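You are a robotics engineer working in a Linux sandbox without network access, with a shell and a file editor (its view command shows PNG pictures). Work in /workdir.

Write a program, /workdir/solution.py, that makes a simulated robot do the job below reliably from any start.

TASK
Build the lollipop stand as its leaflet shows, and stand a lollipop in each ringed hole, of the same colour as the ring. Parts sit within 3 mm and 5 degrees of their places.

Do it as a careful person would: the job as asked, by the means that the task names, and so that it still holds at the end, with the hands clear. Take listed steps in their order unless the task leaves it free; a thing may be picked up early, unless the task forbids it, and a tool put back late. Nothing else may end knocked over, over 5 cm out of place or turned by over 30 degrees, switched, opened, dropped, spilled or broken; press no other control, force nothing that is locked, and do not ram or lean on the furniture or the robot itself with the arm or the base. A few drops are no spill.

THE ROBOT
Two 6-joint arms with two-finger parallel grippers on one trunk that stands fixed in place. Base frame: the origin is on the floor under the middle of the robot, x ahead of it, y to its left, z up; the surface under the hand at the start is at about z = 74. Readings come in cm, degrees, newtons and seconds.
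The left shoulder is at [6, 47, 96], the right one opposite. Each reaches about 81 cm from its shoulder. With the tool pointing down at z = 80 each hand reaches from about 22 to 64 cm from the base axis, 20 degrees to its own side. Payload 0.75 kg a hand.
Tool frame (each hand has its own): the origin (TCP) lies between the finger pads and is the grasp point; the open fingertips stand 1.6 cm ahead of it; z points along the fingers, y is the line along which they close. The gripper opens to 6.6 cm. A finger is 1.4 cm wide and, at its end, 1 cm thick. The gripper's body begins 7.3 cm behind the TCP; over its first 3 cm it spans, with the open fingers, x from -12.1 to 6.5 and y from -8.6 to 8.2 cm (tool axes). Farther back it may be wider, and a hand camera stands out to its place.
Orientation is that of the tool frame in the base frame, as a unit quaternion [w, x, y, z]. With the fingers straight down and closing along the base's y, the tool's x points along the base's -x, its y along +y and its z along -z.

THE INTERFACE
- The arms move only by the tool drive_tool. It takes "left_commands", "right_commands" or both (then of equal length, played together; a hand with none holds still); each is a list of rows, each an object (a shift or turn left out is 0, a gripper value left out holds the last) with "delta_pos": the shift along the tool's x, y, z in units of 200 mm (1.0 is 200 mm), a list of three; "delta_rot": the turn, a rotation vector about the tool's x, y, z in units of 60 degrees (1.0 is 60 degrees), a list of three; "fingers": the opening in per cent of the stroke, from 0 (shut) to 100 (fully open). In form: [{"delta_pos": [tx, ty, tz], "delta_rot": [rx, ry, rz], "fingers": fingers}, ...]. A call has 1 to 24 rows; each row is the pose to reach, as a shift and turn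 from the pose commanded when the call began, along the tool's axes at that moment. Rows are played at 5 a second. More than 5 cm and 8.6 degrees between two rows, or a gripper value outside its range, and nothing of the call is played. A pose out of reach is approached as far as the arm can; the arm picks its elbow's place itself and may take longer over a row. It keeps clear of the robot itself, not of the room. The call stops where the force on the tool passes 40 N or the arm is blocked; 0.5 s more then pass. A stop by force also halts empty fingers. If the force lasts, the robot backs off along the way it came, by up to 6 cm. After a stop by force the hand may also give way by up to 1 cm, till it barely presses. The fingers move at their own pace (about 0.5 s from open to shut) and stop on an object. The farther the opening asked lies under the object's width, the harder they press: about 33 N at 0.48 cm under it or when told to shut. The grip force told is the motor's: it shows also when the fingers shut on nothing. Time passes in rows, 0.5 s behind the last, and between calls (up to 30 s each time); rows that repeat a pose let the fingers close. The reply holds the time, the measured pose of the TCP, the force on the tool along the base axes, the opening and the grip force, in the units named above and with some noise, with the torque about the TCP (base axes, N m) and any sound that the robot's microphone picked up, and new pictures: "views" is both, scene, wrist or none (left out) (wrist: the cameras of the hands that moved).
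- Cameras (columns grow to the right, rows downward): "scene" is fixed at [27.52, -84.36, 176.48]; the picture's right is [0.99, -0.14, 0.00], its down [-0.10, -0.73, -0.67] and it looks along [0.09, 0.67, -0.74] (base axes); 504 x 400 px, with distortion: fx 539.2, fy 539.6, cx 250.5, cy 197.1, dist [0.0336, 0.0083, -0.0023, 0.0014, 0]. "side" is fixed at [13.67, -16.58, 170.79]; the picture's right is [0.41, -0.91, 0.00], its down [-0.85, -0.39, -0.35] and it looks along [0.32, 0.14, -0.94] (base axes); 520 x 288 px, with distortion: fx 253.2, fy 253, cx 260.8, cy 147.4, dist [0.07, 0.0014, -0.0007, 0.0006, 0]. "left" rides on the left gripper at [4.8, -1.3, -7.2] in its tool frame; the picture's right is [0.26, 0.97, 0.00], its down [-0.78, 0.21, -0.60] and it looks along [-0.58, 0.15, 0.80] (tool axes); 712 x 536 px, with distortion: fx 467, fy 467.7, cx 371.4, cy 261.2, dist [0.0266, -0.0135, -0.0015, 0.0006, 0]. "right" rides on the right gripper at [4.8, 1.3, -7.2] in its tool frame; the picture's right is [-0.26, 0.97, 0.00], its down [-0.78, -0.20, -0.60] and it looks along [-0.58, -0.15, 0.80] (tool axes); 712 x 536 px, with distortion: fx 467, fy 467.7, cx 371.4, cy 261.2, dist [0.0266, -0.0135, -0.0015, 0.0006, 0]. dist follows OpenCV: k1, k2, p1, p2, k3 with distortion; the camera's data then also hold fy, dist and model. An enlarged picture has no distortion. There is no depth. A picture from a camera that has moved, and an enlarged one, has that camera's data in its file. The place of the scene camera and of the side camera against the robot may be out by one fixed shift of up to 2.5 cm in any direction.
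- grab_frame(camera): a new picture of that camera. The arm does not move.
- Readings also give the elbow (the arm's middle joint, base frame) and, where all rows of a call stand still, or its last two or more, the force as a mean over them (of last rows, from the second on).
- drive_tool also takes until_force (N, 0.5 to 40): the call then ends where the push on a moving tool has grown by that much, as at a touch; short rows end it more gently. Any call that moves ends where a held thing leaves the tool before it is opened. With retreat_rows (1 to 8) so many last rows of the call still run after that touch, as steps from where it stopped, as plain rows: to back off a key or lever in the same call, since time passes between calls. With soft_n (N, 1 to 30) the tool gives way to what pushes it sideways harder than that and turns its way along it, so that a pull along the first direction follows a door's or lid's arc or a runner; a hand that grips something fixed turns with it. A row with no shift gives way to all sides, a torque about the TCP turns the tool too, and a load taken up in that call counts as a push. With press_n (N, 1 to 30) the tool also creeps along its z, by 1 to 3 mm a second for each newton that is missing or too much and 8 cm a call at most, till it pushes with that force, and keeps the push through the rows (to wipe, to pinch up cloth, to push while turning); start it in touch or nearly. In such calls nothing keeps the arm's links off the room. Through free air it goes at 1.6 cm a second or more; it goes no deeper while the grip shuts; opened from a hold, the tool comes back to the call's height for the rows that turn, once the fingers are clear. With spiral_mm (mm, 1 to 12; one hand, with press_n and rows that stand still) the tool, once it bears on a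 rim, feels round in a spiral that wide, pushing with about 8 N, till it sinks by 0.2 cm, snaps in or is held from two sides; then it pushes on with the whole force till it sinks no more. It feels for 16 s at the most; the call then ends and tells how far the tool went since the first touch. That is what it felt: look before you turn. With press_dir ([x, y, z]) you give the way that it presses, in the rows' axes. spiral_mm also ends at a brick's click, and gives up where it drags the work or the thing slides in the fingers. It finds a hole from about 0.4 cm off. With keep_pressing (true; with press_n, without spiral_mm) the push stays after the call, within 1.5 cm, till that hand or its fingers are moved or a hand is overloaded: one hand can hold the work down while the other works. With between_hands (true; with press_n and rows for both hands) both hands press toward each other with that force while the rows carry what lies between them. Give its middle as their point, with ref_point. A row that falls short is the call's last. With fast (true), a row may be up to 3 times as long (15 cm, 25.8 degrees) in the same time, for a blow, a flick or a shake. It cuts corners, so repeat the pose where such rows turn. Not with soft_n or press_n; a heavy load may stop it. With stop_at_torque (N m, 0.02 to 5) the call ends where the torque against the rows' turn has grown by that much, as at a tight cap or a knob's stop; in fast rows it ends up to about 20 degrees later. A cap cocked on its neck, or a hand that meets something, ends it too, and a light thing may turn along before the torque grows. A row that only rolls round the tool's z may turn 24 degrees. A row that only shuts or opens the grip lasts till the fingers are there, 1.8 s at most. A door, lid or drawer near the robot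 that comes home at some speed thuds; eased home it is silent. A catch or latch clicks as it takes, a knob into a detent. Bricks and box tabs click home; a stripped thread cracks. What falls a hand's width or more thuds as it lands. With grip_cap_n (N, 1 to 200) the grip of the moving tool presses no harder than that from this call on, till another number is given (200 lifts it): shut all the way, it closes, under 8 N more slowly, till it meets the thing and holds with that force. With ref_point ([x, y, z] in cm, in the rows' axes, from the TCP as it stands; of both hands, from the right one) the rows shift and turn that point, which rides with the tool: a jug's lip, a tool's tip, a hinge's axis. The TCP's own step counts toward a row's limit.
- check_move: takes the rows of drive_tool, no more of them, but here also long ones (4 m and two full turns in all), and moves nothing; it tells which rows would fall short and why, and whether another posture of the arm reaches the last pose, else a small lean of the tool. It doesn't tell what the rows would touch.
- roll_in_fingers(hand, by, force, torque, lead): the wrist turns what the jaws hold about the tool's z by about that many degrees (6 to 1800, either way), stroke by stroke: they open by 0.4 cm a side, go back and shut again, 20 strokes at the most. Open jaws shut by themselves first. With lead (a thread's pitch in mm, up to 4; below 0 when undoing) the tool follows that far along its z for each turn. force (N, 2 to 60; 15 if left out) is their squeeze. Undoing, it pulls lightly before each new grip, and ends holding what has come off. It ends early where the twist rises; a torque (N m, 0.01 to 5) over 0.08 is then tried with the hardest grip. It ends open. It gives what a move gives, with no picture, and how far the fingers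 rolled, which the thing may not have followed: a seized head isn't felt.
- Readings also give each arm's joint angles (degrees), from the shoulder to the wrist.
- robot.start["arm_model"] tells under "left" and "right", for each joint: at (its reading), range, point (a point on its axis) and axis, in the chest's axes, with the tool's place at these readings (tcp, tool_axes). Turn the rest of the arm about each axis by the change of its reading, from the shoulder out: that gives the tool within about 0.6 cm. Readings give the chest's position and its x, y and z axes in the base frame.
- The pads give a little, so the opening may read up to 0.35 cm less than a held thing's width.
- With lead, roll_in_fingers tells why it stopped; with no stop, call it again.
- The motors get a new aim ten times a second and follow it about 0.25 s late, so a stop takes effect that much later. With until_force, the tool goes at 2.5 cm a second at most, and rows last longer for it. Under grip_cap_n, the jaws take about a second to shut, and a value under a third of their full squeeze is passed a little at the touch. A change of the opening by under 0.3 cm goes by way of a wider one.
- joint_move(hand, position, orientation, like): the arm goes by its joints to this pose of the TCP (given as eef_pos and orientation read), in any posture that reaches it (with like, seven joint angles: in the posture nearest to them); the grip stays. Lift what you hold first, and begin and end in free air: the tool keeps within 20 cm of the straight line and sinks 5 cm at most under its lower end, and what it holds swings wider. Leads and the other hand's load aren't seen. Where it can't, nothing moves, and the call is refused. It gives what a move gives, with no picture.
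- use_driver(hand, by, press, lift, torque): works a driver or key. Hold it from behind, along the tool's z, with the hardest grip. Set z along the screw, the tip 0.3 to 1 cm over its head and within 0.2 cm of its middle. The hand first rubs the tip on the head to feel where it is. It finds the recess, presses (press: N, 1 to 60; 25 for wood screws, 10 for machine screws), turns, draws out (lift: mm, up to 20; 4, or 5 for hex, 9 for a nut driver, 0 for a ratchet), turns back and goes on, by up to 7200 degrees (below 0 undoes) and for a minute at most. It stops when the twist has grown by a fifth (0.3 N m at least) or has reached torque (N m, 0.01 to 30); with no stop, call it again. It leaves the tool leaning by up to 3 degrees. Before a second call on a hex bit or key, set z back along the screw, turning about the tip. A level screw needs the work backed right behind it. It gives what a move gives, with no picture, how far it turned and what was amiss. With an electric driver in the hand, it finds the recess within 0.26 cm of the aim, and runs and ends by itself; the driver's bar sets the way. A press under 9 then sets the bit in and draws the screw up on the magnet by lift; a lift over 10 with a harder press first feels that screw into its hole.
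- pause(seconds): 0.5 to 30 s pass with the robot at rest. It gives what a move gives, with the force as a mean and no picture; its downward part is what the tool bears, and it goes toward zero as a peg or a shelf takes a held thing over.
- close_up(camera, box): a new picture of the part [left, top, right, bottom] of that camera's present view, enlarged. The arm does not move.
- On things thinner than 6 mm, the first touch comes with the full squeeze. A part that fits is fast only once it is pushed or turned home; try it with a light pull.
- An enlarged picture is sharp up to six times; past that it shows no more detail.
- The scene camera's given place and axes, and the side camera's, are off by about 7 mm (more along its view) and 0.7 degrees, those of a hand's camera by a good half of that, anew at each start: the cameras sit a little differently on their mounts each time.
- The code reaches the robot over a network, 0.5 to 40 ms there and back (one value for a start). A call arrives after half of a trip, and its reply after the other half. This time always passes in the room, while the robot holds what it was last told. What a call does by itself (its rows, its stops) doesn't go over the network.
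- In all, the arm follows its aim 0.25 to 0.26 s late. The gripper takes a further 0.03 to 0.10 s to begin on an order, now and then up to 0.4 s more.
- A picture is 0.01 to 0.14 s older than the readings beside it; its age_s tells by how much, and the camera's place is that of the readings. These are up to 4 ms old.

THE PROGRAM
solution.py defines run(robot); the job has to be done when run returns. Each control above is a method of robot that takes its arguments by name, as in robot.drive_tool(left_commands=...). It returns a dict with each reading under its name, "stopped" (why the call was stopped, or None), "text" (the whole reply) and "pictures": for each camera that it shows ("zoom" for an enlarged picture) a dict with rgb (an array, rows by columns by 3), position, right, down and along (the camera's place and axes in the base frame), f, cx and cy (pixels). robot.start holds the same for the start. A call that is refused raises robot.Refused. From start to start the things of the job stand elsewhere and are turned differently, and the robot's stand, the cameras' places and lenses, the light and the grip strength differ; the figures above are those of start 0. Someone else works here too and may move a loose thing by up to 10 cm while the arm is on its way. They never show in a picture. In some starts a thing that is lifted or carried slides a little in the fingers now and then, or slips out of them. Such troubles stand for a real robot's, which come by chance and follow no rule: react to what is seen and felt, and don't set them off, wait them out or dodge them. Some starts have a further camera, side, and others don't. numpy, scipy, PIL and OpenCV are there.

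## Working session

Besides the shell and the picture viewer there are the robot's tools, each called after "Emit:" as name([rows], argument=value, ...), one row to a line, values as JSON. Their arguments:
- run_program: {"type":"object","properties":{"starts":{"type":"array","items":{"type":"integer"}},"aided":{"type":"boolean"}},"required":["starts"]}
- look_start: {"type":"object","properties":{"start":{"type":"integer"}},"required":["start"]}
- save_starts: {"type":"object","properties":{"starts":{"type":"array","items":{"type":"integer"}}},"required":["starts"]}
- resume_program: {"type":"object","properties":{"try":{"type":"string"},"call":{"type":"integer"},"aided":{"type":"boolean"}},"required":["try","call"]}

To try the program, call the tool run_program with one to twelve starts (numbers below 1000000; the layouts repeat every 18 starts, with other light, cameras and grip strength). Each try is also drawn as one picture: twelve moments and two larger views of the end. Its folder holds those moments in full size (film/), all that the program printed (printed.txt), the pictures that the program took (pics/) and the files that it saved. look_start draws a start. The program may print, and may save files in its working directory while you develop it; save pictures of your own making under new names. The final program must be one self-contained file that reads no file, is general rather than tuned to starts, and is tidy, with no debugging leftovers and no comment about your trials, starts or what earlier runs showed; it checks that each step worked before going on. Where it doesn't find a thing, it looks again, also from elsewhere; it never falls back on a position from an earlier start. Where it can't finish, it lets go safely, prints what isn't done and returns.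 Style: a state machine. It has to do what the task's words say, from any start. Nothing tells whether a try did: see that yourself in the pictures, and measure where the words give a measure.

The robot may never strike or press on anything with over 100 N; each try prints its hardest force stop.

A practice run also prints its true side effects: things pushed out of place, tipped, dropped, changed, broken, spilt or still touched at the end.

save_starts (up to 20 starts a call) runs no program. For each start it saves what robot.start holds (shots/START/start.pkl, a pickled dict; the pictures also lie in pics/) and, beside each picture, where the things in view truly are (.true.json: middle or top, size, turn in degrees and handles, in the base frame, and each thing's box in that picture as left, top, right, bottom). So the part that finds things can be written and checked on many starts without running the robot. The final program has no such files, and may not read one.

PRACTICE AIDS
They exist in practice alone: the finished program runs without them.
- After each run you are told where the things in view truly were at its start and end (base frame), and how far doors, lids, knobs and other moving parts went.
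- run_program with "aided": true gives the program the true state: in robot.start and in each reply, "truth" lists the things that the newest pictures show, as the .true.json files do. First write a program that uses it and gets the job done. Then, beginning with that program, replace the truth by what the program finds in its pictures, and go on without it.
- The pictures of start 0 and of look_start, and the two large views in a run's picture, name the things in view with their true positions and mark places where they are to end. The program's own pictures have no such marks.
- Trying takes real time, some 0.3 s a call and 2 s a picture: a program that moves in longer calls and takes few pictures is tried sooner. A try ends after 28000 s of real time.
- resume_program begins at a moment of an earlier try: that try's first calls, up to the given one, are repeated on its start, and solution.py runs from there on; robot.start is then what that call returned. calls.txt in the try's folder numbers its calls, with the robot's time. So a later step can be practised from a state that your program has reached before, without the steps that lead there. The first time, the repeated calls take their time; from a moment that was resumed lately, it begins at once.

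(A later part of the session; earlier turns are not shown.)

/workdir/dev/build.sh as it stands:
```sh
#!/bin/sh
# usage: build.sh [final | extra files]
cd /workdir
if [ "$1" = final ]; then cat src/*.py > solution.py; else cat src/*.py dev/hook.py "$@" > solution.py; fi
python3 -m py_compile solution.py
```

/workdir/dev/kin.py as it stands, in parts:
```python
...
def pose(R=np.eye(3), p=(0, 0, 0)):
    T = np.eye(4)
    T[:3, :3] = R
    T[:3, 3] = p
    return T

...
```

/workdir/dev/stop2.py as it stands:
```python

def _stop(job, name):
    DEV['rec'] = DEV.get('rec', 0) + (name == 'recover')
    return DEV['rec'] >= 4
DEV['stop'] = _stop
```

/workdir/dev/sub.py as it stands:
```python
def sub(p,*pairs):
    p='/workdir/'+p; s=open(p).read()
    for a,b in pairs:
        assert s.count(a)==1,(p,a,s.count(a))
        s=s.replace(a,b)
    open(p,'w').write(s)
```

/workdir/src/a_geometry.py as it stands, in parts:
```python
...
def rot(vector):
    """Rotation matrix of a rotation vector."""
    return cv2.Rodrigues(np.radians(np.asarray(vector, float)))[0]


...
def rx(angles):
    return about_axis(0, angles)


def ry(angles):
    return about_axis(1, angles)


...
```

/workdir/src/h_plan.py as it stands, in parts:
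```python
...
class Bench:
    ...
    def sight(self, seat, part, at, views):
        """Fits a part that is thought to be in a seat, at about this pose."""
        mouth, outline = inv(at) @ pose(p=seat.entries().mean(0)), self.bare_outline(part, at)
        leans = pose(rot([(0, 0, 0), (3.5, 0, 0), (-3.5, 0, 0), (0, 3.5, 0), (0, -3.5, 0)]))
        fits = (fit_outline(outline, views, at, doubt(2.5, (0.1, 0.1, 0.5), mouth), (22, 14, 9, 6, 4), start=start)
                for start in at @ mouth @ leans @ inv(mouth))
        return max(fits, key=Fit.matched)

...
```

```bash
cd /workdir/dev; python3 - <<'E'
from sub import sub
sub('src/h_plan.py',("""        leans = pose(rot([(0, 0, 0), (3.5, 0, 0), (-3.5, 0, 0), (0, 3.5, 0), (0, -3.5, 0)]))
""","""        leans = pose(rx([0, 3.5, -3.5, 0, 0]) @ ry([0, 0, 0, 3.5, -3.5]))
"""))
E
cat hook.py t27.py; cd ..; dev/build.sh dev/stop2.py; for s in 101 103 107; do echo == $s; grep -v "^     " runs/029_start$s/log.txt | cut -c1-170 | head -70; done
```

```text
# ================================================================ development hook
import pickle, time, traceback, os, sys
np.set_printoptions(precision=2, suppress=True, linewidth=220)
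import builtins
_LOG = open('log.txt', 'w'); _TAIL = []
def print(*a):
    builtins.print(*a, file=_LOG, flush=True); s = ' '.join(map(str, a)); _TAIL.append(s[:170])
    if s.startswith(('Setback', 'EXC', 'Not in', 'The stand', 'real')): builtins.print('[%d %.0fs]' % (DEV['calls'] + DEV['base_calls'], DEV['last']['clock']), s)
DEV = dict(calls=0, pics={}, views=[], log=[], t0=time.time(), last=None)
class Tap:
    def __init__(self, robot):
        self._robot = robot; self.Refused = robot.Refused; self.start = robot.start
        self._note(self.start)
    def _note(self, r):
        if 'clock' in r: DEV['last'] = r
        if r.get('truth'): DEV['truth'] = r['truth']
        for c, p in (r.get('pictures') or {}).items():
            p['id'] = (c, DEV['pics'].get(c, 0)); DEV['pics'][c] = p['id'][1] + 1
    def __getattr__(self, name):
        f = getattr(self._robot, name)
        def call(**kw):
            r = f(**kw); DEV['calls'] += 1; self._note(r)
            DEV['log'].append((DEV['calls'], name, kw, {k: v for k, v in r.items() if k not in ('pictures', 'text')}))
            for k in r:
                if 'reach' in k or k == 'heard' or 'short' in k: print('  !!', DEV['calls'] + DEV['base_calls'], k, r[k])
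            return r
        return call
_view_init = View.__init__
def _init(self, picture, at, gains=None, mount=None, gap=None):
    _view_init(self, picture, at, gains, mount, gap)
    self.id, self.gains, self.call = picture.get('id'), gains, DEV['calls']
    DEV['views'].append(self)
    for v in DEV['views'][:-60]:
        if not getattr(v, 'kept', 0) and sys.getrefcount(v) < 5: v.rgb = v.clear = v.tint = None
View.__init__ = _init
def _dump():
    pickle.dump([dict(id=v.id, at=v.at, gains=v.gains, mount=v.mount, gap=v.gap, arm=v.arm, joints=v.joints, call=v.call) for v in DEV['views']], open('views.pkl', 'wb'))
    pickle.dump(DEV['log'], open('log.pkl', 'wb'))
_run = run
def run(robot):
    try:
        (dev_run if 'dev_run' in globals() else _run)(Tap(robot))
    except Exception:
        print('EXCEPTION', ''.join(traceback.format_exc().splitlines(True)[-5:]))
    finally:
        _dump(); builtins.print('filled', sum(s.part is not None for s in DEV['job'].bench.seats)); print('real %.0f s, cpu %.0f s' % (time.time() - DEV['t0'], time.process_time()))

import io, base64, zlib
class _P(pickle.Pickler):
    def persistent_id(self, o):
        if isinstance(o, Tap): return ('robot',)
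        if isinstance(o, View): return ('none',)
        if isinstance(o, dict) and o and all(isinstance(v, tuple) and len(v) == 2 and getattr(v[1], 'ndim', 0) == 3 for v in o.values()): return ('none',)
        if o is NOT_FOUND: return ('class', 'NOT_FOUND')
        if isinstance(o, type) and globals().get(o.__name__) is o: return ('class', o.__name__)
        if o is NO_MOVE: return ('class', 'NO_MOVE')
        if isinstance(o, dict) and 'rgb' in o: return ('none',)
class _U(pickle.Unpickler):
    def persistent_load(self, p):
        return self.robot if p[0] == 'robot' else globals()[p[1]] if p[0] == 'class' else None
def _thaw(data, robot):
    u = _U(io.BytesIO(zlib.decompress(data))); u.robot = robot
    return u.load()
def _freeze(job, name):
    f = io.BytesIO(); _P(f).dump((job, name)); return zlib.compress(f.getvalue())
DEV['states'] = []; DEV['fits'] = []; DEV['base_calls'] = 0
def _wrap_state(name):
    f = getattr(Job, name)
    def state(self):
        DEV['job'] = self
        m = self.move; k = DEV['calls'] + DEV['base_calls']
        DEV['states'].append((k, name, _freeze(self, name)))
        print('[%d %.0fs] %s' % (k, DEV['last']['clock'], name), (m.part.name, m.arm.name, round(float(m.cost), 1), 'seat' if m.seat else m.goal[:2, 3], m.action + str(round(m.sweep, 1)) if m.action != 'grasp' else 'h%d' % m.part.holds.index(m.hold)) if name == 'approach' else '')
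        if DEV.get('halt') or DEV.get('stop') and DEV['stop'](self, name): DEV['halt'] = 1; return None
        out = f(self)
        if name == 'find_parts': print('   ', '; '.join('%s %s' % (p.name.split()[0], 'MISSING' if p.pose is None else p.pose[:3, 3].round(1)) for p in self.bench.parts if self.bench.is_loose(p)))
        return out
    state.__name__ = name
    setattr(Job, name, state)
for _n in 'find_base calibrate_arms survey find_parts choose approach nudge straighten grasp carry lay_down line_up insert release check recover regain inspect finish'.split():
    if hasattr(Job, _n): _wrap_state(_n)
def _logged(f):
    def g(outline, views, guess, *a, **k):
        DEV['depth'] = DEV.get('depth', 0) + 1
        try: F = f(outline, views, guess, *a, **k)
        finally: DEV['depth'] -= 1
        if not DEV['depth'] and DEV['states'] and DEV['states'][-1][1] not in ('find_base', 'calibrate_arms', 'find_parts', 'survey'):
            o = getattr(outline, '__self__', None)
            if o is None: o = dict(zip(outline.__code__.co_freevars, (c.cell_contents for c in outline.__closure__))).get('part')
            DEV['fits'].append(dict(call=DEV['calls'] + DEV['base_calls'], state=DEV['states'][-1][1], kind=type(o).__name__, name=getattr(o, 'name', '?'), views=[(v.id, v.at) for v in views], guess=guess, pose=F.pose, counts=F.counts))
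            d = to_twist(inv(guess) @ F.pose)
            if DEV.get('loud', 1): print('     fit%d' % (len(DEV['fits']) - 1), getattr(o, 'name', '?'), 'turn', d[:3].round(1), 'move', F.pose[:3, 3] - guess[:3, 3], ' '.join('%s %d/%d' % (n, c[2], c[1]) for n, c in sorted(F.counts.items()) if c[1]))
        return F
    return g
fit_outline = _logged(fit_outline)
for _c in (Part, Lollipop):
    _c.refit = (lambda f: lambda self, *a: _logged(lambda o, *b: f(self, *b))(self.outline, *a))(_c.refit)
Bench.sight = (lambda f: lambda self, seat, part, at, views: _logged(lambda o, *b: f(self, seat, part, at, views))(part.outline, views, at))(Bench.sight)
dev_print = print
def dev_note(job, what):
    m = job.move; a = m.arm; r = DEV['last']; d = to_twist(inv(m.goal) @ a.tool @ job.aim)
    print('    ', what, 'off', job.offsets().ravel(), 'turn', (m.goal[:3, :3] @ d[:3]).round(1), 'F', r[a.name + '_wrist_force'], 'dq', a.command - a.read, 'gap', a.gap)
_play = Arm.play
def _play_logged(self, path, *a, **k):
    try: return _play(self, path, *a, **k)
    finally: DEV['log'][-1][3]['cmd'] = (self.name, self.command, self.read)
Arm.play = _play_logged
_dump0 = _dump
def _dump():
    _dump0(); pickle.dump(DEV['states'], open('states.pkl', 'wb')); pickle.dump(DEV['fits'], open('fits.pkl', 'wb'))
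def dev_print(*a):
    if a[0].strip() != '?': print(*a)
from devlib import *
import zlib,io
class U(pickle.Unpickler):
    def persistent_load(s,p): return globals()[p[1]] if p[0]=='class' else None
def state(run,call,name=None):
    S=[s for s in pickle.load(open(f'/workdir/runs/{run}/states.pkl','rb')) if s[0]==call and name in (None,s[1])][0]
    return U(io.BytesIO(zlib.decompress(S[2]))).load()[0]
if __name__=='__main__':
  for call in (164,193):
    j=state('017_start8',call); m=j.move; a=m.arm; w=j.other(a)
    c,r=a.spheres(a.read,load=NO_LOAD); print(call,a.name,a.read,w.read,'tool',a.tool[:3,3],a.tool[:3,2],a.tool[:3,1],'w',w.tool[:3,3],w.tool[:3,2])
    g=w.solid().distance(c)-r; print(' watcher',g.min(),np.argmin(g),c[np.argmin(g)])
    for p in j.bench.parts:
        if p.pose is not None:
            g=np.min([s.distance(c)-r for s in p.solids()],0)
            if g.min()<3: print(' ',p.name,g.min().round(2),hand_spheres(a.gap)[np.argmin(g)] if np.argmin(g)<len(hand_spheres(1)) else 'link')
== 101
[0 0s] find_base 
[0 0s] calibrate_arms 
right [0.43 0.57 0.6  0.83 0.45 0.76 0.65 0.53] [-0.   -0.49 -0.47  0.94  2.3   0.66 -0.02  0.31 -0.   -0.    0.   -0.21  0.44  0.09  0.01  0.08 -0.26  0.15] [46.14 -8.21
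left [0.43 0.57 0.6  0.83 0.46 0.76 0.65 0.54 0.25 0.5  0.41 0.23 0.47 0.41 0.53 0.2 ] [-0.34 -0.2   0.06  0.08  0.11 -3.07  0.22 -0.09 -0.   -0.01  0.07  0.08 -0.02 -0.2
[34 90s] find_parts 
    shelf [ 35.  -14.2  75.8]; sign [ 56.4 -29.3  76.3]; post [ 47.2 -32.4  79.6]; post [ 47.4 -25.4  79.6]; pink [32.9 12.  75.4]; blue [71.6 19.9 75.4]; purple [48.  27
[34 90s] choose 
[34 90s] approach ('pink lollipop', 'right', 13.1, array([ 39.37, -30.09]), 'h3')
[37 109s] grasp 
[41 116s] carry 
[42 120s] lay_down 
[44 124s] release 
[46 126s] choose 
[46 126s] approach ('blue lollipop', 'left', 9.2, array([32.01, -0.06]), 'h0')
[48 134s] choose 
[48 134s] approach ('blue lollipop', 'left', 9.2, array([32.01, -0.06]), 'h0')
[50 137s] grasp 
[54 144s] carry 
[55 149s] lay_down 
[56 151s] release 
[58 154s] choose 
[58 154s] approach ('orange lollipop', 'right', 8.5, array([ 31.87, -30.06]), 'h0')
[61 165s] grasp 
[65 172s] carry 
[66 178s] lay_down 
[67 180s] release 
[69 183s] choose 
[69 183s] approach ('yellow lollipop', 'left', 10.1, array([54.63, 24.84]), 'h3')
[72 192s] grasp 
[75 197s] carry 
[76 202s] lay_down 
[77 204s] release 
[79 207s] choose 
[79 207s] approach ('red lollipop', 'right', 7.9, array([ 49.31, -42.64]), 'h0')
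[82 217s] grasp 
[86 224s] carry 
[88 235s] lay_down 
Setback: something holds up the right hand.
[90 238s] recover 
[91 239s] regain 
[95 251s] carry 
[96 253s] lay_down 
Setback: something holds up the right hand.
[98 256s] recover 
[99 257s] regain 
[103 270s] carry 
[104 273s] lay_down 
[105 275s] release 
[107 278s] choose 
[107 278s] approach ('post', 'right', 0.6, 'seat', 'h0')
[110 289s] grasp 
[114 296s] carry 
[115 299s] line_up 
[121 320s] insert 
EXCEPTION > Input matrix must be 1x3 or 3x1 for a rotation vector, or 3x3 for a rotation matrix:
>     '((srcSz == Size(3, 1) || srcSz == Size(1, 3)) && srccn == 1) || (srcSz == Size(1, 1) && srccn == 3) || (srcSz == Size(3, 3) && srccn == 1)'
> where
>     'srcSz' is [3 x 5]


real 392 s, cpu 23 s
== 103
[0 0s] find_base 
[0 0s] calibrate_arms 
right [0.82 0.49 1.17 0.59 0.37 0.58 0.63 0.7 ] [ 0.   -0.04  0.24 -3.66 -3.04 -0.1  -0.25 -0.59 -0.    0.    0.   -0.17  0.03  0.26 -0.   -0.07  0.24 -0.56] [48.5  -9.66
left [0.82 0.49 1.17 0.59 0.36 0.57 0.63 0.7  0.42 0.6  0.34 0.29 0.33 0.53 0.36 0.53] [ 1.72 -0.19  0.51 -3.62 -0.18 -0.39 -0.08 -0.48  0.    0.04 -0.08 -0.02  0.03  0.2
[35 83s] find_parts 
    shelf [35.8 -4.8 75.9]; sign [ 44.2 -30.7  76.3]; post [ 34.4 -30.7  79.5]; post [ 36.9 -37.2  79.6]; pink [30.7 10.4 75.3]; blue [39.7 22.6 75.3]; purple [58.1  5.9 
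[35 83s] choose 
[35 83s] approach ('yellow lollipop', 'left', 9.4, array([35.07, 27.43]), 'h0')
[37 98s] grasp 
[41 106s] carry 
[43 113s] lay_down 
[44 115s] release 
[46 118s] choose 
[46 118s] approach ('purple lollipop', 'left', 9.8, array([57.61,  4.13]), 'nudge-2.3')
[48 125s] nudge 
[53 136s] choose 
[53 136s] approach ('purple lollipop', 'left', 11.0, array([57.59, 25.16]), 'h0')
[54 138s] choose 
[54 138s] approach ('purple lollipop', 'left', 11.6, array([55.09, 25.13]), 'h1')
[56 142s] grasp 
Setback: something holds up the left hand.
[58 145s] recover 
[60 148s] survey 
[78 190s] find_parts 
    shelf [35.8 -4.8 75.8]; sign [ 44.2 -30.8  76.3]; post [ 34.4 -30.6  79.5]; post [ 36.9 -37.2  79.5]; pink [30.7 10.3 75.3]; blue [39.6 22.5 75.3]; purple [59.5  2.4 
[78 190s] choose 
[78 190s] approach ('purple lollipop', 'left', 12.8, array([57.91,  1.53]), 'nudge-2.3')
[81 207s] nudge 
[85 216s] choose 
[85 216s] approach ('purple lollipop', 'right', 12.1, array([ 58.11, -24.83]), 'h2')
[87 226s] choose 
[87 226s] approach ('purple lollipop', 'right', 12.1, array([ 55.72, -34.86]), 'h2')
[88 228s] choose 
[88 228s] approach ('purple lollipop', 'right', 12.2, array([ 58.16, -29.83]), 'h2')
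[90 231s] grasp 
[95 240s] carry 
[96 244s] lay_down 
[97 246s] release 
[99 249s] choose 
[99 249s] approach ('post', 'right', 0.6, 'seat', 'h0')
[102 259s] grasp 
[106 266s] carry 
[107 270s] line_up 
[115 293s] insert 
EXCEPTION > Input matrix must be 1x3 or 3x1 for a rotation vector, or 3x3 for a rotation matrix:
>     '((srcSz == Size(3, 1) || srcSz == Size(1, 3)) && srccn == 1) || (srcSz == Size(1, 1) && srccn == 3) || (srcSz == Size(3, 3) && srccn == 1)'
> where
>     'srcSz' is [3 x 5]


real 363 s, cpu 36 s
== 107
[0 0s] find_base 
[0 0s] calibrate_arms 
right [0.24 0.33 0.38 0.34 0.46 0.47 0.42 0.24] [ 0.   -0.44  0.01  1.22 -1.05 -4.08 -0.1   0.08  0.    0.   -0.   -0.05  0.02 -0.42 -0.07  0.11  0.23 -0.7 ] [47.01 -8.1 
left [0.23 0.34 0.38 0.35 0.46 0.47 0.41 0.25 0.46 0.43 0.84 0.54 0.47 0.28 0.72 0.43] [-1.72  0.63 -0.36  6.34  0.15 -1.73  0.31 -0.5  -0.   -0.02 -0.16  0.06  0.03 -0.1
[35 91s] find_parts 
    shelf [32.6 -9.4 75.8]; sign [ 54.8 -29.1  76.3]; post [ 45.6 -32.5  79.5]; post [ 45.7 -25.5  79.5]; pink [58.5 -4.1 75.4]; blue [40.6 25.1 75.4]; purple [70.  21.1 
[35 91s] choose 
[35 91s] approach ('pink lollipop', 'right', 7.8, array([ 37.71, -24.59]), 'h0')
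[38 109s] grasp 
[42 116s] carry 
[43 120s] lay_down 
[44 122s] release 
[46 125s] choose 
[46 125s] approach ('purple lollipop', 'left', 9.0, array([55.  , 25.49]), 'h0')
[49 134s] grasp 
[53 141s] carry 
[54 145s] lay_down 
[55 147s] release 
[57 150s] choose 
[57 150s] approach ('green lollipop', 'right', 9.9, array([ 32.74, -29.61]), 'h3')
[61 164s] grasp 
[67 174s] carry 
[68 179s] lay_down 
[69 181s] release 
[71 184s] choose 
[71 184s] approach ('orange lollipop', 'left', 6.9, array([57.93, 13.27]), 'nudge3.5')
[77 201s] nudge 
[81 209s] choose 
[81 209s] approach ('post', 'right', 0.6, 'seat', 'h0')
[85 226s] grasp 
[89 233s] carry 
[90 236s] line_up 
[100 266s] insert 
EXCEPTION > Input matrix must be 1x3 or 3x1 for a rotation vector, or 3x3 for a rotation matrix:
>     '((srcSz == Size(3, 1) || srcSz == Size(1, 3)) && srccn == 1) || (srcSz == Size(1, 1) && srccn == 3) || (srcSz == Size(3, 3) && srccn == 1)'
> where
>     'srcSz' is [3 x 5]


real 310 s, cpu 22 s
```

```bash
cd /workdir/dev; cat devlib.py t56.py t58.py; cat ../src/f_arm.py
```

```text
import json, pickle, glob, os, sys, time
for _f in sorted(glob.glob('/workdir/src/*.py')):
    exec(compile(open(_f).read(), _f, 'exec'))
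from mont import mont
np.set_printoptions(precision=2,suppress=True,linewidth=200)
def load(f):
    d=json.load(open(f[:-4]+'.json')); d['rgb']=cv2.imread(f)[:,:,::-1].copy(); return d
def rpose(r,h):
    w,x,y,z=r[h+'_orientation']
    return pose(Rotation.from_quat([x,y,z,w]).as_matrix(),r[h+'_eef_pos'])
def bgr(v): return np.clip(v.rgb,0,255).astype(np.uint8)[:,:,::-1].copy()
def ortho(v,T,x0,x1,y0,y1,s,z=0):
    xs=np.arange(x1,x0,-1/s); ys=np.arange(y1,y0,-1/s)
    Y,X=np.meshgrid(ys,xs)
    uv=v.project(apply(T,np.stack([X,Y,np.full_like(X,z)],-1))).astype(np.float32)
    return cv2.remap(bgr(v),uv[...,0],uv[...,1],cv2.INTER_CUBIC)
def draw(v,outline,T,im=None,reach=2,scale=1):
    im=cv2.resize(bgr(v),None,fx=scale,fy=scale,interpolation=cv2.INTER_CUBIC) if im is None else im
    L=inv(v.at)@T
    for e in [e for e in outline(inv(L)[:3,3]) if len(e.points)]:
        px,n,seen,found=seek_edge(v,L,e,reach); uv=v.pixels(apply(L,e.points))
        for p,o,s,f in zip(uv,px,seen,found):
            c=(0,255,0) if f and np.linalg.norm(p-o)<1.2 else (0,0,255) if s else (255,0,0)
            if np.abs(p).max()<3000: cv2.circle(im,tuple(np.round(((p+.5)*scale-.5)*8).astype(int)),8,c,-1,cv2.LINE_AA,3)
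    return im
def last_run(): return sorted(glob.glob('/workdir/runs/*'))[-1]
def shot(s): return pickle.load(open(f'/workdir/shots/{s}/start.pkl','rb'))
def truth(s):
    T={}
    for f in glob.glob(f'/workdir/shots/{s}/pics/*.true.json'):
        for t in json.load(open(f))['things']: T[(t['name'],tuple(t['centre']))]=t
    return list(T.values())
def run_views(run):
    run=f'/workdir/runs/{run}'; out=[]
    files={c:sorted(glob.glob(f'{run}/pics/*_{c}.png'),key=lambda f:int(os.path.basename(f).split('_')[0])) for c in ('left','right','scene','side')}
    for d in pickle.load(open(run+'/views.pkl','rb')):
        d['file']=files[d['id'][0]][d['id'][1]]; out.append(d)
    return out
def open_view(d):
    v=View(load(d['file']),d['at'],d['gains'],d['mount'],d['gap']); v.arm,v.joints,v.file,v.call=d['arm'],d['joints'],d['file'],d['call']; return v
dev_print = lambda *a: None if a[0].strip()=="?" else print(*a)
from t27 import *
r,c0,c1=sys.argv[1],int(sys.argv[2]),int(sys.argv[3])
L=pickle.load(open(f'/workdir/runs/{r}/log.pkl','rb')); j=state(r,c0); print('trail',[a.trail for a in j.arms])
for c,name,kw,rep in L:
    if c0<c<=c1 and 'cmd' in rep:
        n,cmd,read=rep['cmd']; a=j.arms[n=='left']
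        print(c,n,len(kw[n+'_commands']),'read',read,'dq',cmd-read,'tool',a.chain.tool(read)[:3,3],'cmd',a.chain.tool(cmd)[:3,3],'F',rep[n+'_wrist_force'])
from t27 import *
def what(r,c0,c,name=None):
    L={x[0]:x for x in pickle.load(open(f'/workdir/runs/{r}/log.pkl','rb'))}; j=state(r,c0,name); n,cmd,read=L[c][3]['cmd']; a=j.arms[n=='left']
    cs,rs=a.spheres(read); print(r,c,'tool',a.chain.tool(read)[:3,3],a.chain.tool(read)[:3,2])
    for p in j.bench.parts:
        if p.pose is not None:
            g=np.min([s.distance(cs)-rs for s in p.solids()],0)
            if g.min()<1.5: print('  ',p.name,g.min().round(2),'sphere',np.argmin(g),apply(inv(a.chain.tool(read)),cs[np.argmin(g)]),'in part',apply(inv(p.pose),cs[np.argmin(g)]))
    for s in j.bench.clutter+[a.other.solid()]:
        g=s.distance(cs)-rs
        if g.min()<1.5: print('  ',type(s).__name__,g.min())
    return j,a,L
j,a,L=what('022_start56',112,113); m=j.move; print('goal',(m.part.pose@inv(m.held))[:3,3],'shelf',m.part.pose[:3,3],'opening',m.hold.opening)
rows=L[113][2]['right_commands']; X=[from_twist(np.r_[np.array(w['delta_rot'])*60,np.array(w['delta_pos'])*20]) for w in rows]
T0=a.order_for(a.command)
for x in X:
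    q=a.nominal.joints(T0@x); q=q+(q-a.nominal.joints(a.order_for(q))); print('   ',q,(m.held@inv(m.part.pose)@a.chain.tool(q))[:3,3])
what('022_start56',208,209)


# ---------------------------------------------------------------- an arm

FULL_GAP = 6.6
APPROACH, LIFT = 5.0, 4.0
NO_LOAD = np.zeros((0, 4))
# joint travel that surely gets a joint through its friction, and how far a moving joint trails its command
JOINT_SLACK = np.array([0.8, 1.4, 1.2, 1.0, 0.9, 1.0])
JOINT_TRAIL = np.array([0.22, 0.5, 0.5, 0.25, 0.35, 0.45])
# how far each joint gives way, in degrees for a newton metre, and the weights it bears at elbow, wrist and tool
JOINT_GIVE = np.array([1.0, 0.25, 0.25, 1.0, 1.2, 2.0])
WEIGHTS = np.array([6.6, 5.1, 1.7])
# how far the joints' zeros, the arm's mounting and the camera's mounting may be out
ERROR_SPREAD = np.r_[[3.0] * 6, 0.4, 0.4, 0.01, [0.4] * 3, [0.4] * 3, [0.4] * 3]


class Setback(Exception):
    """A step did not work."""


class Arm:
    """One arm with its gripper and camera. Joint angles are as read; poses are the calibrated, true ones."""

    def __init__(self, robot, name):
        start = robot.start
        self.robot, self.name, self.other = robot, name, None
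        self.side = 1 if name == 'left' else -1
        self.geometry = start['arm_model'][name], np.array(start['chest position'])
        self.nominal = Chain(*self.geometry)
        self.take(start)
        self.command, self.in_step = self.read, False
        self.told_camera = inv(self.nominal.tool(self.read)) @ told_pose(self.picture)
        self.calibrate(np.zeros(len(ERROR_SPREAD)))
        self.gains = white_balance(self.picture['rgb'])
        self.lens = View(self.picture, np.eye(4), self.gains, self.camera, FULL_GAP)
        self.trail, self.lead, self.sense = np.zeros((2, 6)), np.zeros(6), np.ones(6)
        self.load = NO_LOAD

    def calibrate(self, errors):
        self.errors = errors
        self.chain = Chain(*self.geometry, errors[:12])
        self.camera = from_twist(errors[12:]) @ self.told_camera

    def take(self, reply):
        w, x, y, z = reply[self.name + '_orientation']
        told = pose(Rotation.from_quat([x, y, z, w]).as_matrix(), reply[self.name + '_eef_pos'])
        self.read = self.nominal.joints(told)
        self.gap, self.posture = reply[self.name + '_finger_gap'], reply[self.name + '_joint angles']
        self.force = np.array(reply[self.name + '_wrist_force'])
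        self.picture = reply['pictures'].get(self.name) if reply.get('pictures') else None

    @property
    def tool(self):
        return self.chain.tool(self.read)

    def view(self):
        if self.picture is None:
            self.picture = self.robot.grab_frame(camera=self.name)['pictures'][self.name]
        view = View(self.picture, self.tool @ self.camera, self.gains, self.camera, self.gap)
        view.arm, view.joints, self.picture = self.name, self.read, None
        return view

    # -- what it can reach

    def strain(self, q):
        """How awkward a posture is: 0 at ease, infinite beyond what the arm does well."""
        room = np.minimum(q - self.chain.low, self.chain.high - q).min(-1)
        elbow, wrist = q[..., 2] - self.chain.bend, q[..., 4]
        margins = np.stack([(room - 2) / 18, (elbow - 20) / 35, (wrist - 12) / 20, (108 - wrist) / 15], -1)
        strain = np.sum(np.maximum(1 - margins, 0) ** 2, -1)
        return np.where(np.all(margins > 0, -1), strain, np.inf)

    def spheres(self, q, gap=None, load=None):
        """Centres and radii of spheres that fill the arm and what it holds."""
        elbow, wrist, T = self.chain.links(q)
        hand = np.vstack([hand_spheres(self.gap if gap is None else gap), self.load if load is None else load])
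        links = [wrist + t * (elbow - wrist) for t in (0.15, 0.3, 0.45, 0.6, 0.8, 1.0)]
        links += [elbow + t * (self.chain.shoulder - elbow) for t in (0.2, 0.4, 0.6)]
        centres = np.concatenate([apply(T, hand[:, :3]), np.stack(links, -2)], -2)
        return centres, np.r_[hand[:, 3], [4.5] * len(links)]

    def solid(self, q=None):
        """The arm as an obstacle to the other one."""
        return Cloud(*self.spheres(self.read if q is None else q))

    def rate(self, poses, solids, gap=None, load=None):
        """Joint angles, strain and clearance for tool poses."""
        q = self.chain.joints(poses)
        strain = self.strain(q)
        room = np.full(strain.shape, -np.inf)
        within = np.isfinite(strain)
        if within.any():
            room[within] = clearance(*self.spheres(q[within], gap, load), solids)
        return q, strain, room

    def access(self, poses, solids, gap, least=0.1):
        """The cost of using tool poses, coming along the fingers and going straight up; infinite where it can't."""
        costs = np.zeros(poses.shape[:-2])
        for weight, back, up in ((1, 0, 0), (0.3, APPROACH, 0), (0.3, 0, LIFT), (0.1, APPROACH / 2, 0)):
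            left = np.isfinite(costs)
            _, strain, room = self.rate(shift(z=up) @ poses[left] @ shift(z=-back), solids, gap, NO_LOAD)
            costs[left] += weight * np.where(room > least, strain + 2 * np.clip(1 - room, 0, 1) ** 2, np.inf)
        return costs

    def cheapest(self, poses, costs, solids, gap):
        """The least sum of the given cost and that of access, and the index of the pose that has it."""
        bounds = (costs + self.strain(self.chain.joints(poses))).ravel()
        order, best = np.argsort(bounds), (np.inf, 0)
        for first in range(0, min(len(order), 6000), 150):
            batch = order[first:first + 150]
            if not bounds[batch[0]] < best[0]:
                break
            sums = costs.ravel()[batch] + self.access(poses.reshape(-1, 4, 4)[batch], solids, gap)
            best = min(best, (sums.min(), batch[np.argmin(sums)]))
        return best[0], np.unravel_index(best[1], costs.shape)

    # -- moving

    def order_for(self, q):
        """The tool pose to command so that the joints, sagging under the arm's weight, come to rest at q."""
        elbow, wrist, T = self.nominal.links(q[..., None, :] + 0.01 * np.eye(7, 6))
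        energy = np.stack([elbow[..., 2], wrist[..., 2], T[..., 2, 3]], -1) @ WEIGHTS / 100
        return self.nominal.tool(q + JOINT_GIVE * (energy[..., :6] - energy[..., 6:]) / math.radians(0.01))

    def divide(self, path, step=4.2, turn=7.5):
        """The joint path after its first point, cut into pieces short enough for a row."""
        pieces = []
        for a, b in zip(path, path[1:]):
            count = 1
            while True:
                T = self.nominal.tool(np.linspace(a, b, count + 1))
                twists = to_twist(inv(T[:-1]) @ T[1:])
                excess = max(norm(twists[:, :3]).max() / turn, norm(twists[:, 3:]).max() / step,
                             np.abs(b - a).max() / count / 12)
                if excess <= 1:
                    break
                count = math.ceil(count * excess)
            pieces.extend(np.linspace(a, b, count + 1)[1:])
        return np.array(pieces)

    def play(self, path, gap=None, look=False):
        """Commands the joints along a path; a stop on the way is a setback."""
        steps = self.divide([self.command, *path])
        for first in range(0, len(steps), 24):
            part = steps[first:first + 24]
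            twists = to_twist(inv(self.order_for(self.command)) @ self.order_for(part))
            rows = [{'delta_pos': (x[3:] / 20).tolist(), 'delta_rot': (x[:3] / 60).tolist()} for x in twists]
            if gap is not None:
                rows[0]['fingers'] = float(np.clip(100 * gap / FULL_GAP, 0, 100))
            views = 'wrist' if look and first + 24 >= len(steps) else 'none'
            reply = self.call(self.robot.drive_tool, **{self.name + '_commands': rows}, views=views)
            stopped = reply['stopped'] or (np.abs(part[-1] - self.read).max() > 12 and 'it fell short')
            self.command = part[-1]
            if stopped or 'out of reach' in reply['text']:
                self.command, self.in_step = self.read, False
            if stopped:
                raise Setback(f'the {self.name} arm stopped ({stopped})')

    def call(self, control, **arguments):
        try:
            reply = control(**arguments)
        except self.robot.Refused as refusal:
            raise Setback(f'a move of the {self.name} arm was refused ({refusal})') from None
        self.take(reply)
        self.other.take(reply)
        return reply

    def set_gap(self, gap):
        self.play([self.command] * 2, gap)

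    def get_in_step(self):
        """At first and after a stop the commanded pose is uncertain; a joint move sets it anew."""
        T = self.order_for(self.read)
        x, y, z, w = Rotation.from_matrix(T[:3, :3]).as_quat()
        self.command = self.read
        self.call(self.robot.joint_move, hand=self.name, position=T[:3, 3].tolist(), orientation=[w, x, y, z],
                  like=list(self.posture))
        self.in_step = True

    def route(self, goal, solids, gap):
        """A joint path to the goal that keeps clear of the solids, lifting the hand on the way where needed."""
        def tightness(path):
            """By how much a path lacks the room that is wished for; infinite if it would touch something."""
            q = np.vstack([path[0], self.divide(path, 2.0, 6.0)])
            centres, radii = self.spheres(q, gap)
            room = clearance(centres, radii, solids)
            way = np.r_[0, np.cumsum(norm(np.diff(centres[:, 0], axis=0)))]
            wished = np.minimum(np.minimum(room[0] + 0.15 * way, room[-1] + 0.15 * (way[-1] - way)) - 0.4, 2.5)
            within = np.all((q[1:] > self.chain.low + 1) & (q[1:] < self.chain.high - 1)) and q[1:, 4].min() > 8
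            return np.max(wished - room) if within and np.all(room > np.minimum(wished, 0.3)) else np.inf

        def lifted(q, height):
            raised = self.chain.joints(shift(z=height) @ self.chain.tool(q))
            near = np.isfinite(self.strain(raised)) and np.abs(raised - q).max() < 60
            return raised if near else q + height * np.array([0, -1.3, 0.4, 0, 0, 0])

        def paths():
            yield [goal]
            for a, b in sorted(itertools.product((0, 4, 9, 16, 25), repeat=2), key=sum)[1:]:
                yield [lifted(self.command, a), lifted(goal, b), goal]
            for _ in range(150):
                a, b = lifted(self.command, chance.uniform(0, 20)), lifted(goal, chance.uniform(0, 20))
                yield [a, (a + b) / 2 + chance.normal([0, -20, 10, 0, 0, 0], [15, 12, 15, 20, 10, 30]), b, goal]

        chance, tried = np.random.default_rng(0), []
        for path in paths():
            tried.append((tightness([self.command, *path]), path))
            if tried[-1][0] <= 0:
                break
        lack, path = min(tried, key=lambda entry: entry[0])
        if not np.isfinite(lack):
            raise Setback(f'the {self.name} arm has no clear way')
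        return path

    def travel(self, goal, solids, gap=None, look=False):
        """Goes to a posture through free air, easing off at the end."""
        steps = self.divide([self.command, *self.route(goal, solids, max(self.gap, gap or 0))])
        last = steps[-1] - (steps[-2] if len(steps) > 1 else self.command)
        self.play([*steps[:-1], *(steps[-1] - last * share for share in (0.35, 0.1, 0))], gap, look)
        if not self.in_step:
            self.get_in_step()
            self.play([goal] * 2, look=look)

    def joints(self, T):
        q = self.chain.joints(T)
        if not np.all((q > self.chain.low + 1) & (q < self.chain.high - 1)) or q[..., 4].min() < 6:
            raise Setback(f'a pose is out of the reach of the {self.name} arm')
        return q

    def slide(self, T, look=False):
        """Moves the tool along a straight line; the joints' friction is allowed for, but nothing is corrected."""
        count = max(2, math.ceil(norm(T[:3, 3] - self.tool[:3, 3])))
        q = self.joints(np.array([blend(self.tool, T, t) for t in np.linspace(0, 1, count + 1)]))
        if np.abs(np.diff(q, axis=0)).max() > 40:
            raise Setback(f'the wrist of the {self.name} arm would flip')
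        lead = JOINT_TRAIL * np.clip((q[-1] - q[0]) / 0.5, -1, 1)
        self.play([*(q[1:] + lead), q[-1] + lead], look=look)

    def arrive(self, T, back, learn=0.7, look=False):
        """Comes onto a pose from a little way back with every joint in motion, and learns how they trail.

        Returns whether it is in free air there; if not, it stops pressing on what it touches.
        """
        goal = self.joints(T)
        way = self.joints(pose(p=back) @ T) - goal
        self.sense = np.where(np.abs(way) > 0.2, np.sign(way), self.sense)
        side = (self.sense > 0).astype(int), np.arange(6)
        self.lead = self.trail[side] - self.sense * JOINT_TRAIL
        shares = np.array([(1, 1), (1, 1), (1, 1), (0.9, 0.5), (0.6, 0.2), (0.3, 0.07), (0.1, 0.02), (0, 0)])
        self.play(goal + self.lead + shares @ [way, self.sense * JOINT_SLACK], look=look)
        is_free, miss = norm(self.force) < 12, norm(self.tool[:3, 3] - T[:3, 3])
        if not is_free:
            self.play([self.read] * 2, look=look)
        if miss > 1.2:
            raise Setback(f'something holds up the {self.name} hand')
        step = learn * is_free * np.clip(goal - self.read, -0.7, 0.7)
        self.trail[side] = np.clip(self.trail[side] + step, -1.5, 1.5)
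        return is_free

    def glide(self, T):
        """Goes on slowly from an arrival to a pose nearby."""
        way = self.joints(T) - self.read
        trail = np.where(way > 0, self.trail[0], self.trail[1]) + JOINT_TRAIL * np.sign(way)
        lead = self.lead + np.minimum(np.abs(way) / 0.3, 1) * (trail - self.lead)
        self.play(self.read + lead + way * np.linspace(0, 1, 10)[:, None])

    def bear(self, T, forces, point):
        """Goes on from an arrival to a pose, and there bears on a point with one force after another."""
        goal = self.joints(T)
        moved = apply(self.chain.tool(goal + 0.01 * np.eye(6)) @ inv(T), [point])[:, 0] - point
        torques = np.asarray(forces, float) @ moved.T / math.radians(0.01) / 100
        self.play(goal + self.lead + JOINT_GIVE * torques)

    def pictures(self, poses, points):
        """For each tool pose and point, whether it is in the picture beside the open fingers."""
        return self.lens.sample(self.lens.pixels(apply(inv(poses @ self.camera), points)))[1]

    def share_shown(self, poses, points, solids):
        """For each tool pose, the share of the points that its picture would show past the solids."""
        return np.mean(is_in_sight((poses @ self.camera)[:, :3, 3], points, solids) & self.pictures(poses, points), 1)

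    def viewpoints(self, target, distance, leans, rolls=(0, 180)):
        """Tool poses from which the camera looks at the target."""
        ahead = heading(target - self.chain.shoulder)
        R = tool_axes(*grid(ahead + np.arange(-75, 76, 15), leans, rolls))
        sight = self.camera[:3, :3] @ unit([0, -0.12, 1])
        return pose(R, target - R @ (self.camera[:3, 3] + distance * sight))
```

```bash
cd /workdir; sed -n '/^\[79 /,/^\[107 /p' runs/029_start101/log.txt | cut -c1-220; echo; sed -n '/^\[46 /,/^\[99 /p' runs/029_start103/log.txt | cut -c1-220
```

```text
[79 207s] choose 
[79 207s] approach ('red lollipop', 'right', 7.9, array([ 49.31, -42.64]), 'h0')
     fit9 red lollipop turn [1.1 2.7 0. ] move [0.02 0.07 0.06] head 28/39 stick 40/40 tip 6/6
     fit10 red lollipop turn [-0.5  0.1  0. ] move [-0.02 -0.03  0.13] head 28/39 stick 32/32
[82 217s] grasp 
     miss [0.02 0.06 0.04] F [-3.4, -2.3, 1.8]
     gap 2.57
[86 224s] carry 
[88 235s] lay_down 
Setback: something holds up the right hand.
[90 238s] recover 
[91 239s] regain 
     fit11 base turn [-0. -0. -0.] move [ 0.05 -0.06 -0.01] green 72/72 orange 72/72 red 72/72 rim 256/256 yellow 72/72
     fit12 red lollipop turn [-3.3  9.8  0.1] move [ 0.22  0.06 -0.21] head 20/23 stick 30/40 tip 3/6
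[95 251s] carry 
[96 253s] lay_down 
Setback: something holds up the right hand.
[98 256s] recover 
[99 257s] regain 
     fit13 base turn [-0.  -0.  -0.1] move [-0.12  0.01 -0.  ] green 72/72 orange 72/72 red 72/72 rim 256/256 yellow 72/72
     fit14 red lollipop turn [-0.5 -1.   0. ] move [ 0.03 -0.01 -0.04] head 20/25 stick 39/39 tip 1/2
[103 270s] carry 
[104 273s] lay_down 
[105 275s] release 
[107 278s] choose 

[46 118s] choose 
[46 118s] approach ('purple lollipop', 'left', 9.8, array([57.61,  4.13]), 'nudge-2.3')
     fit2 purple lollipop turn [-4.6  3.7 -0. ] move [-0.08 -0.07  0.03] head 37/48 stick 32/38 tip 5/6
     fit3 purple lollipop turn [1.4 0.6 0. ] move [0.05 0.02 0.01] head 33/48 stick 38/38 tip 4/6
[48 125s] nudge 
     miss [ 0.04 -0.15  0.25] F [-6.3, 4.4, 6.7]
     swept [-0.4  -1.65  0.04] F [-3.1, 4.5, 5.0]
[53 136s] choose 
[53 136s] approach ('purple lollipop', 'left', 11.0, array([57.59, 25.16]), 'h0')
     fit4 purple lollipop turn [-8.1  0.3 -0. ] move [ 0.51  0.4  -0.02] head 38/48 stick 27/34 tip 6/6
[54 138s] choose 
[54 138s] approach ('purple lollipop', 'left', 11.6, array([55.09, 25.13]), 'h1')
     fit5 purple lollipop turn [ 0.5 -0.6  0. ] move [ 0.05  0.02 -0.01] head 39/48 stick 28/36 tip 6/6
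     fit6 purple lollipop turn [0.5 0.6 0. ] move [ 0.03 -0.05  0.02] head 36/48 stick 24/30 tip 6/6
[56 142s] grasp 
Setback: something holds up the left hand.
[58 145s] recover 
[60 148s] survey 
[78 190s] find_parts 
    shelf [35.8 -4.8 75.8]; sign [ 44.2 -30.8  76.3]; post [ 34.4 -30.6  79.5]; post [ 36.9 -37.2  79.5]; pink [30.7 10.3 75.3]; blue [39.6 22.5 75.3]; purple [59.5  2.4 75.4]; orange [32.7 21.8 75.4]; green [64.6 29.9 7
[78 190s] choose 
[78 190s] approach ('purple lollipop', 'left', 12.8, array([57.91,  1.53]), 'nudge-2.3')
     fit7 purple lollipop turn [-3.   4.4  0. ] move [ 0.03 -0.1   0.07] head 22/38 stick 18/40 tip 1/6
     fit8 purple lollipop turn [ 0.2  0.6 -0. ] move [-0.06 -0.06  0.02] head 27/38 stick 21/40 tip 4/6
[81 207s] nudge 
     miss [-0.04  0.18 -0.  ] F [-5.1, 4.2, 2.9]
     swept [ 0.27 -2.    0.12] F [4.7, -2.6, -0.3]
[85 216s] choose 
[85 216s] approach ('purple lollipop', 'right', 12.1, array([ 58.11, -24.83]), 'h2')
     fit9 purple lollipop turn [9.7 8.3 0.1] move [ 0.59 -0.7   0.  ] head 37/48 stick 27/34 tip 0/6
[87 226s] choose 
[87 226s] approach ('purple lollipop', 'right', 12.1, array([ 55.72, -34.86]), 'h2')
     fit10 purple lollipop turn [-4.   4.4 -0. ] move [ 0.01 -0.01 -0.03] head 37/48 stick 30/30 tip 6/6
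[88 228s] choose 
[88 228s] approach ('purple lollipop', 'right', 12.2, array([ 58.16, -29.83]), 'h2')
     fit11 purple lollipop turn [ 0.9 -0.7  0. ] move [-0.    0.   -0.02] head 37/48 stick 25/26 tip 6/6
     fit12 purple lollipop turn [0.8 0.2 0. ] move [ 0.01  0.07 -0.  ] head 37/48 stick 17/17 tip 3/3
[90 231s] grasp 
     miss [0.11 0.05 0.16] F [-6.3, -6.2, 3.8]
     gap 2.57
[95 240s] carry 
[96 244s] lay_down 
[97 246s] release 
[99 249s] choose 
```

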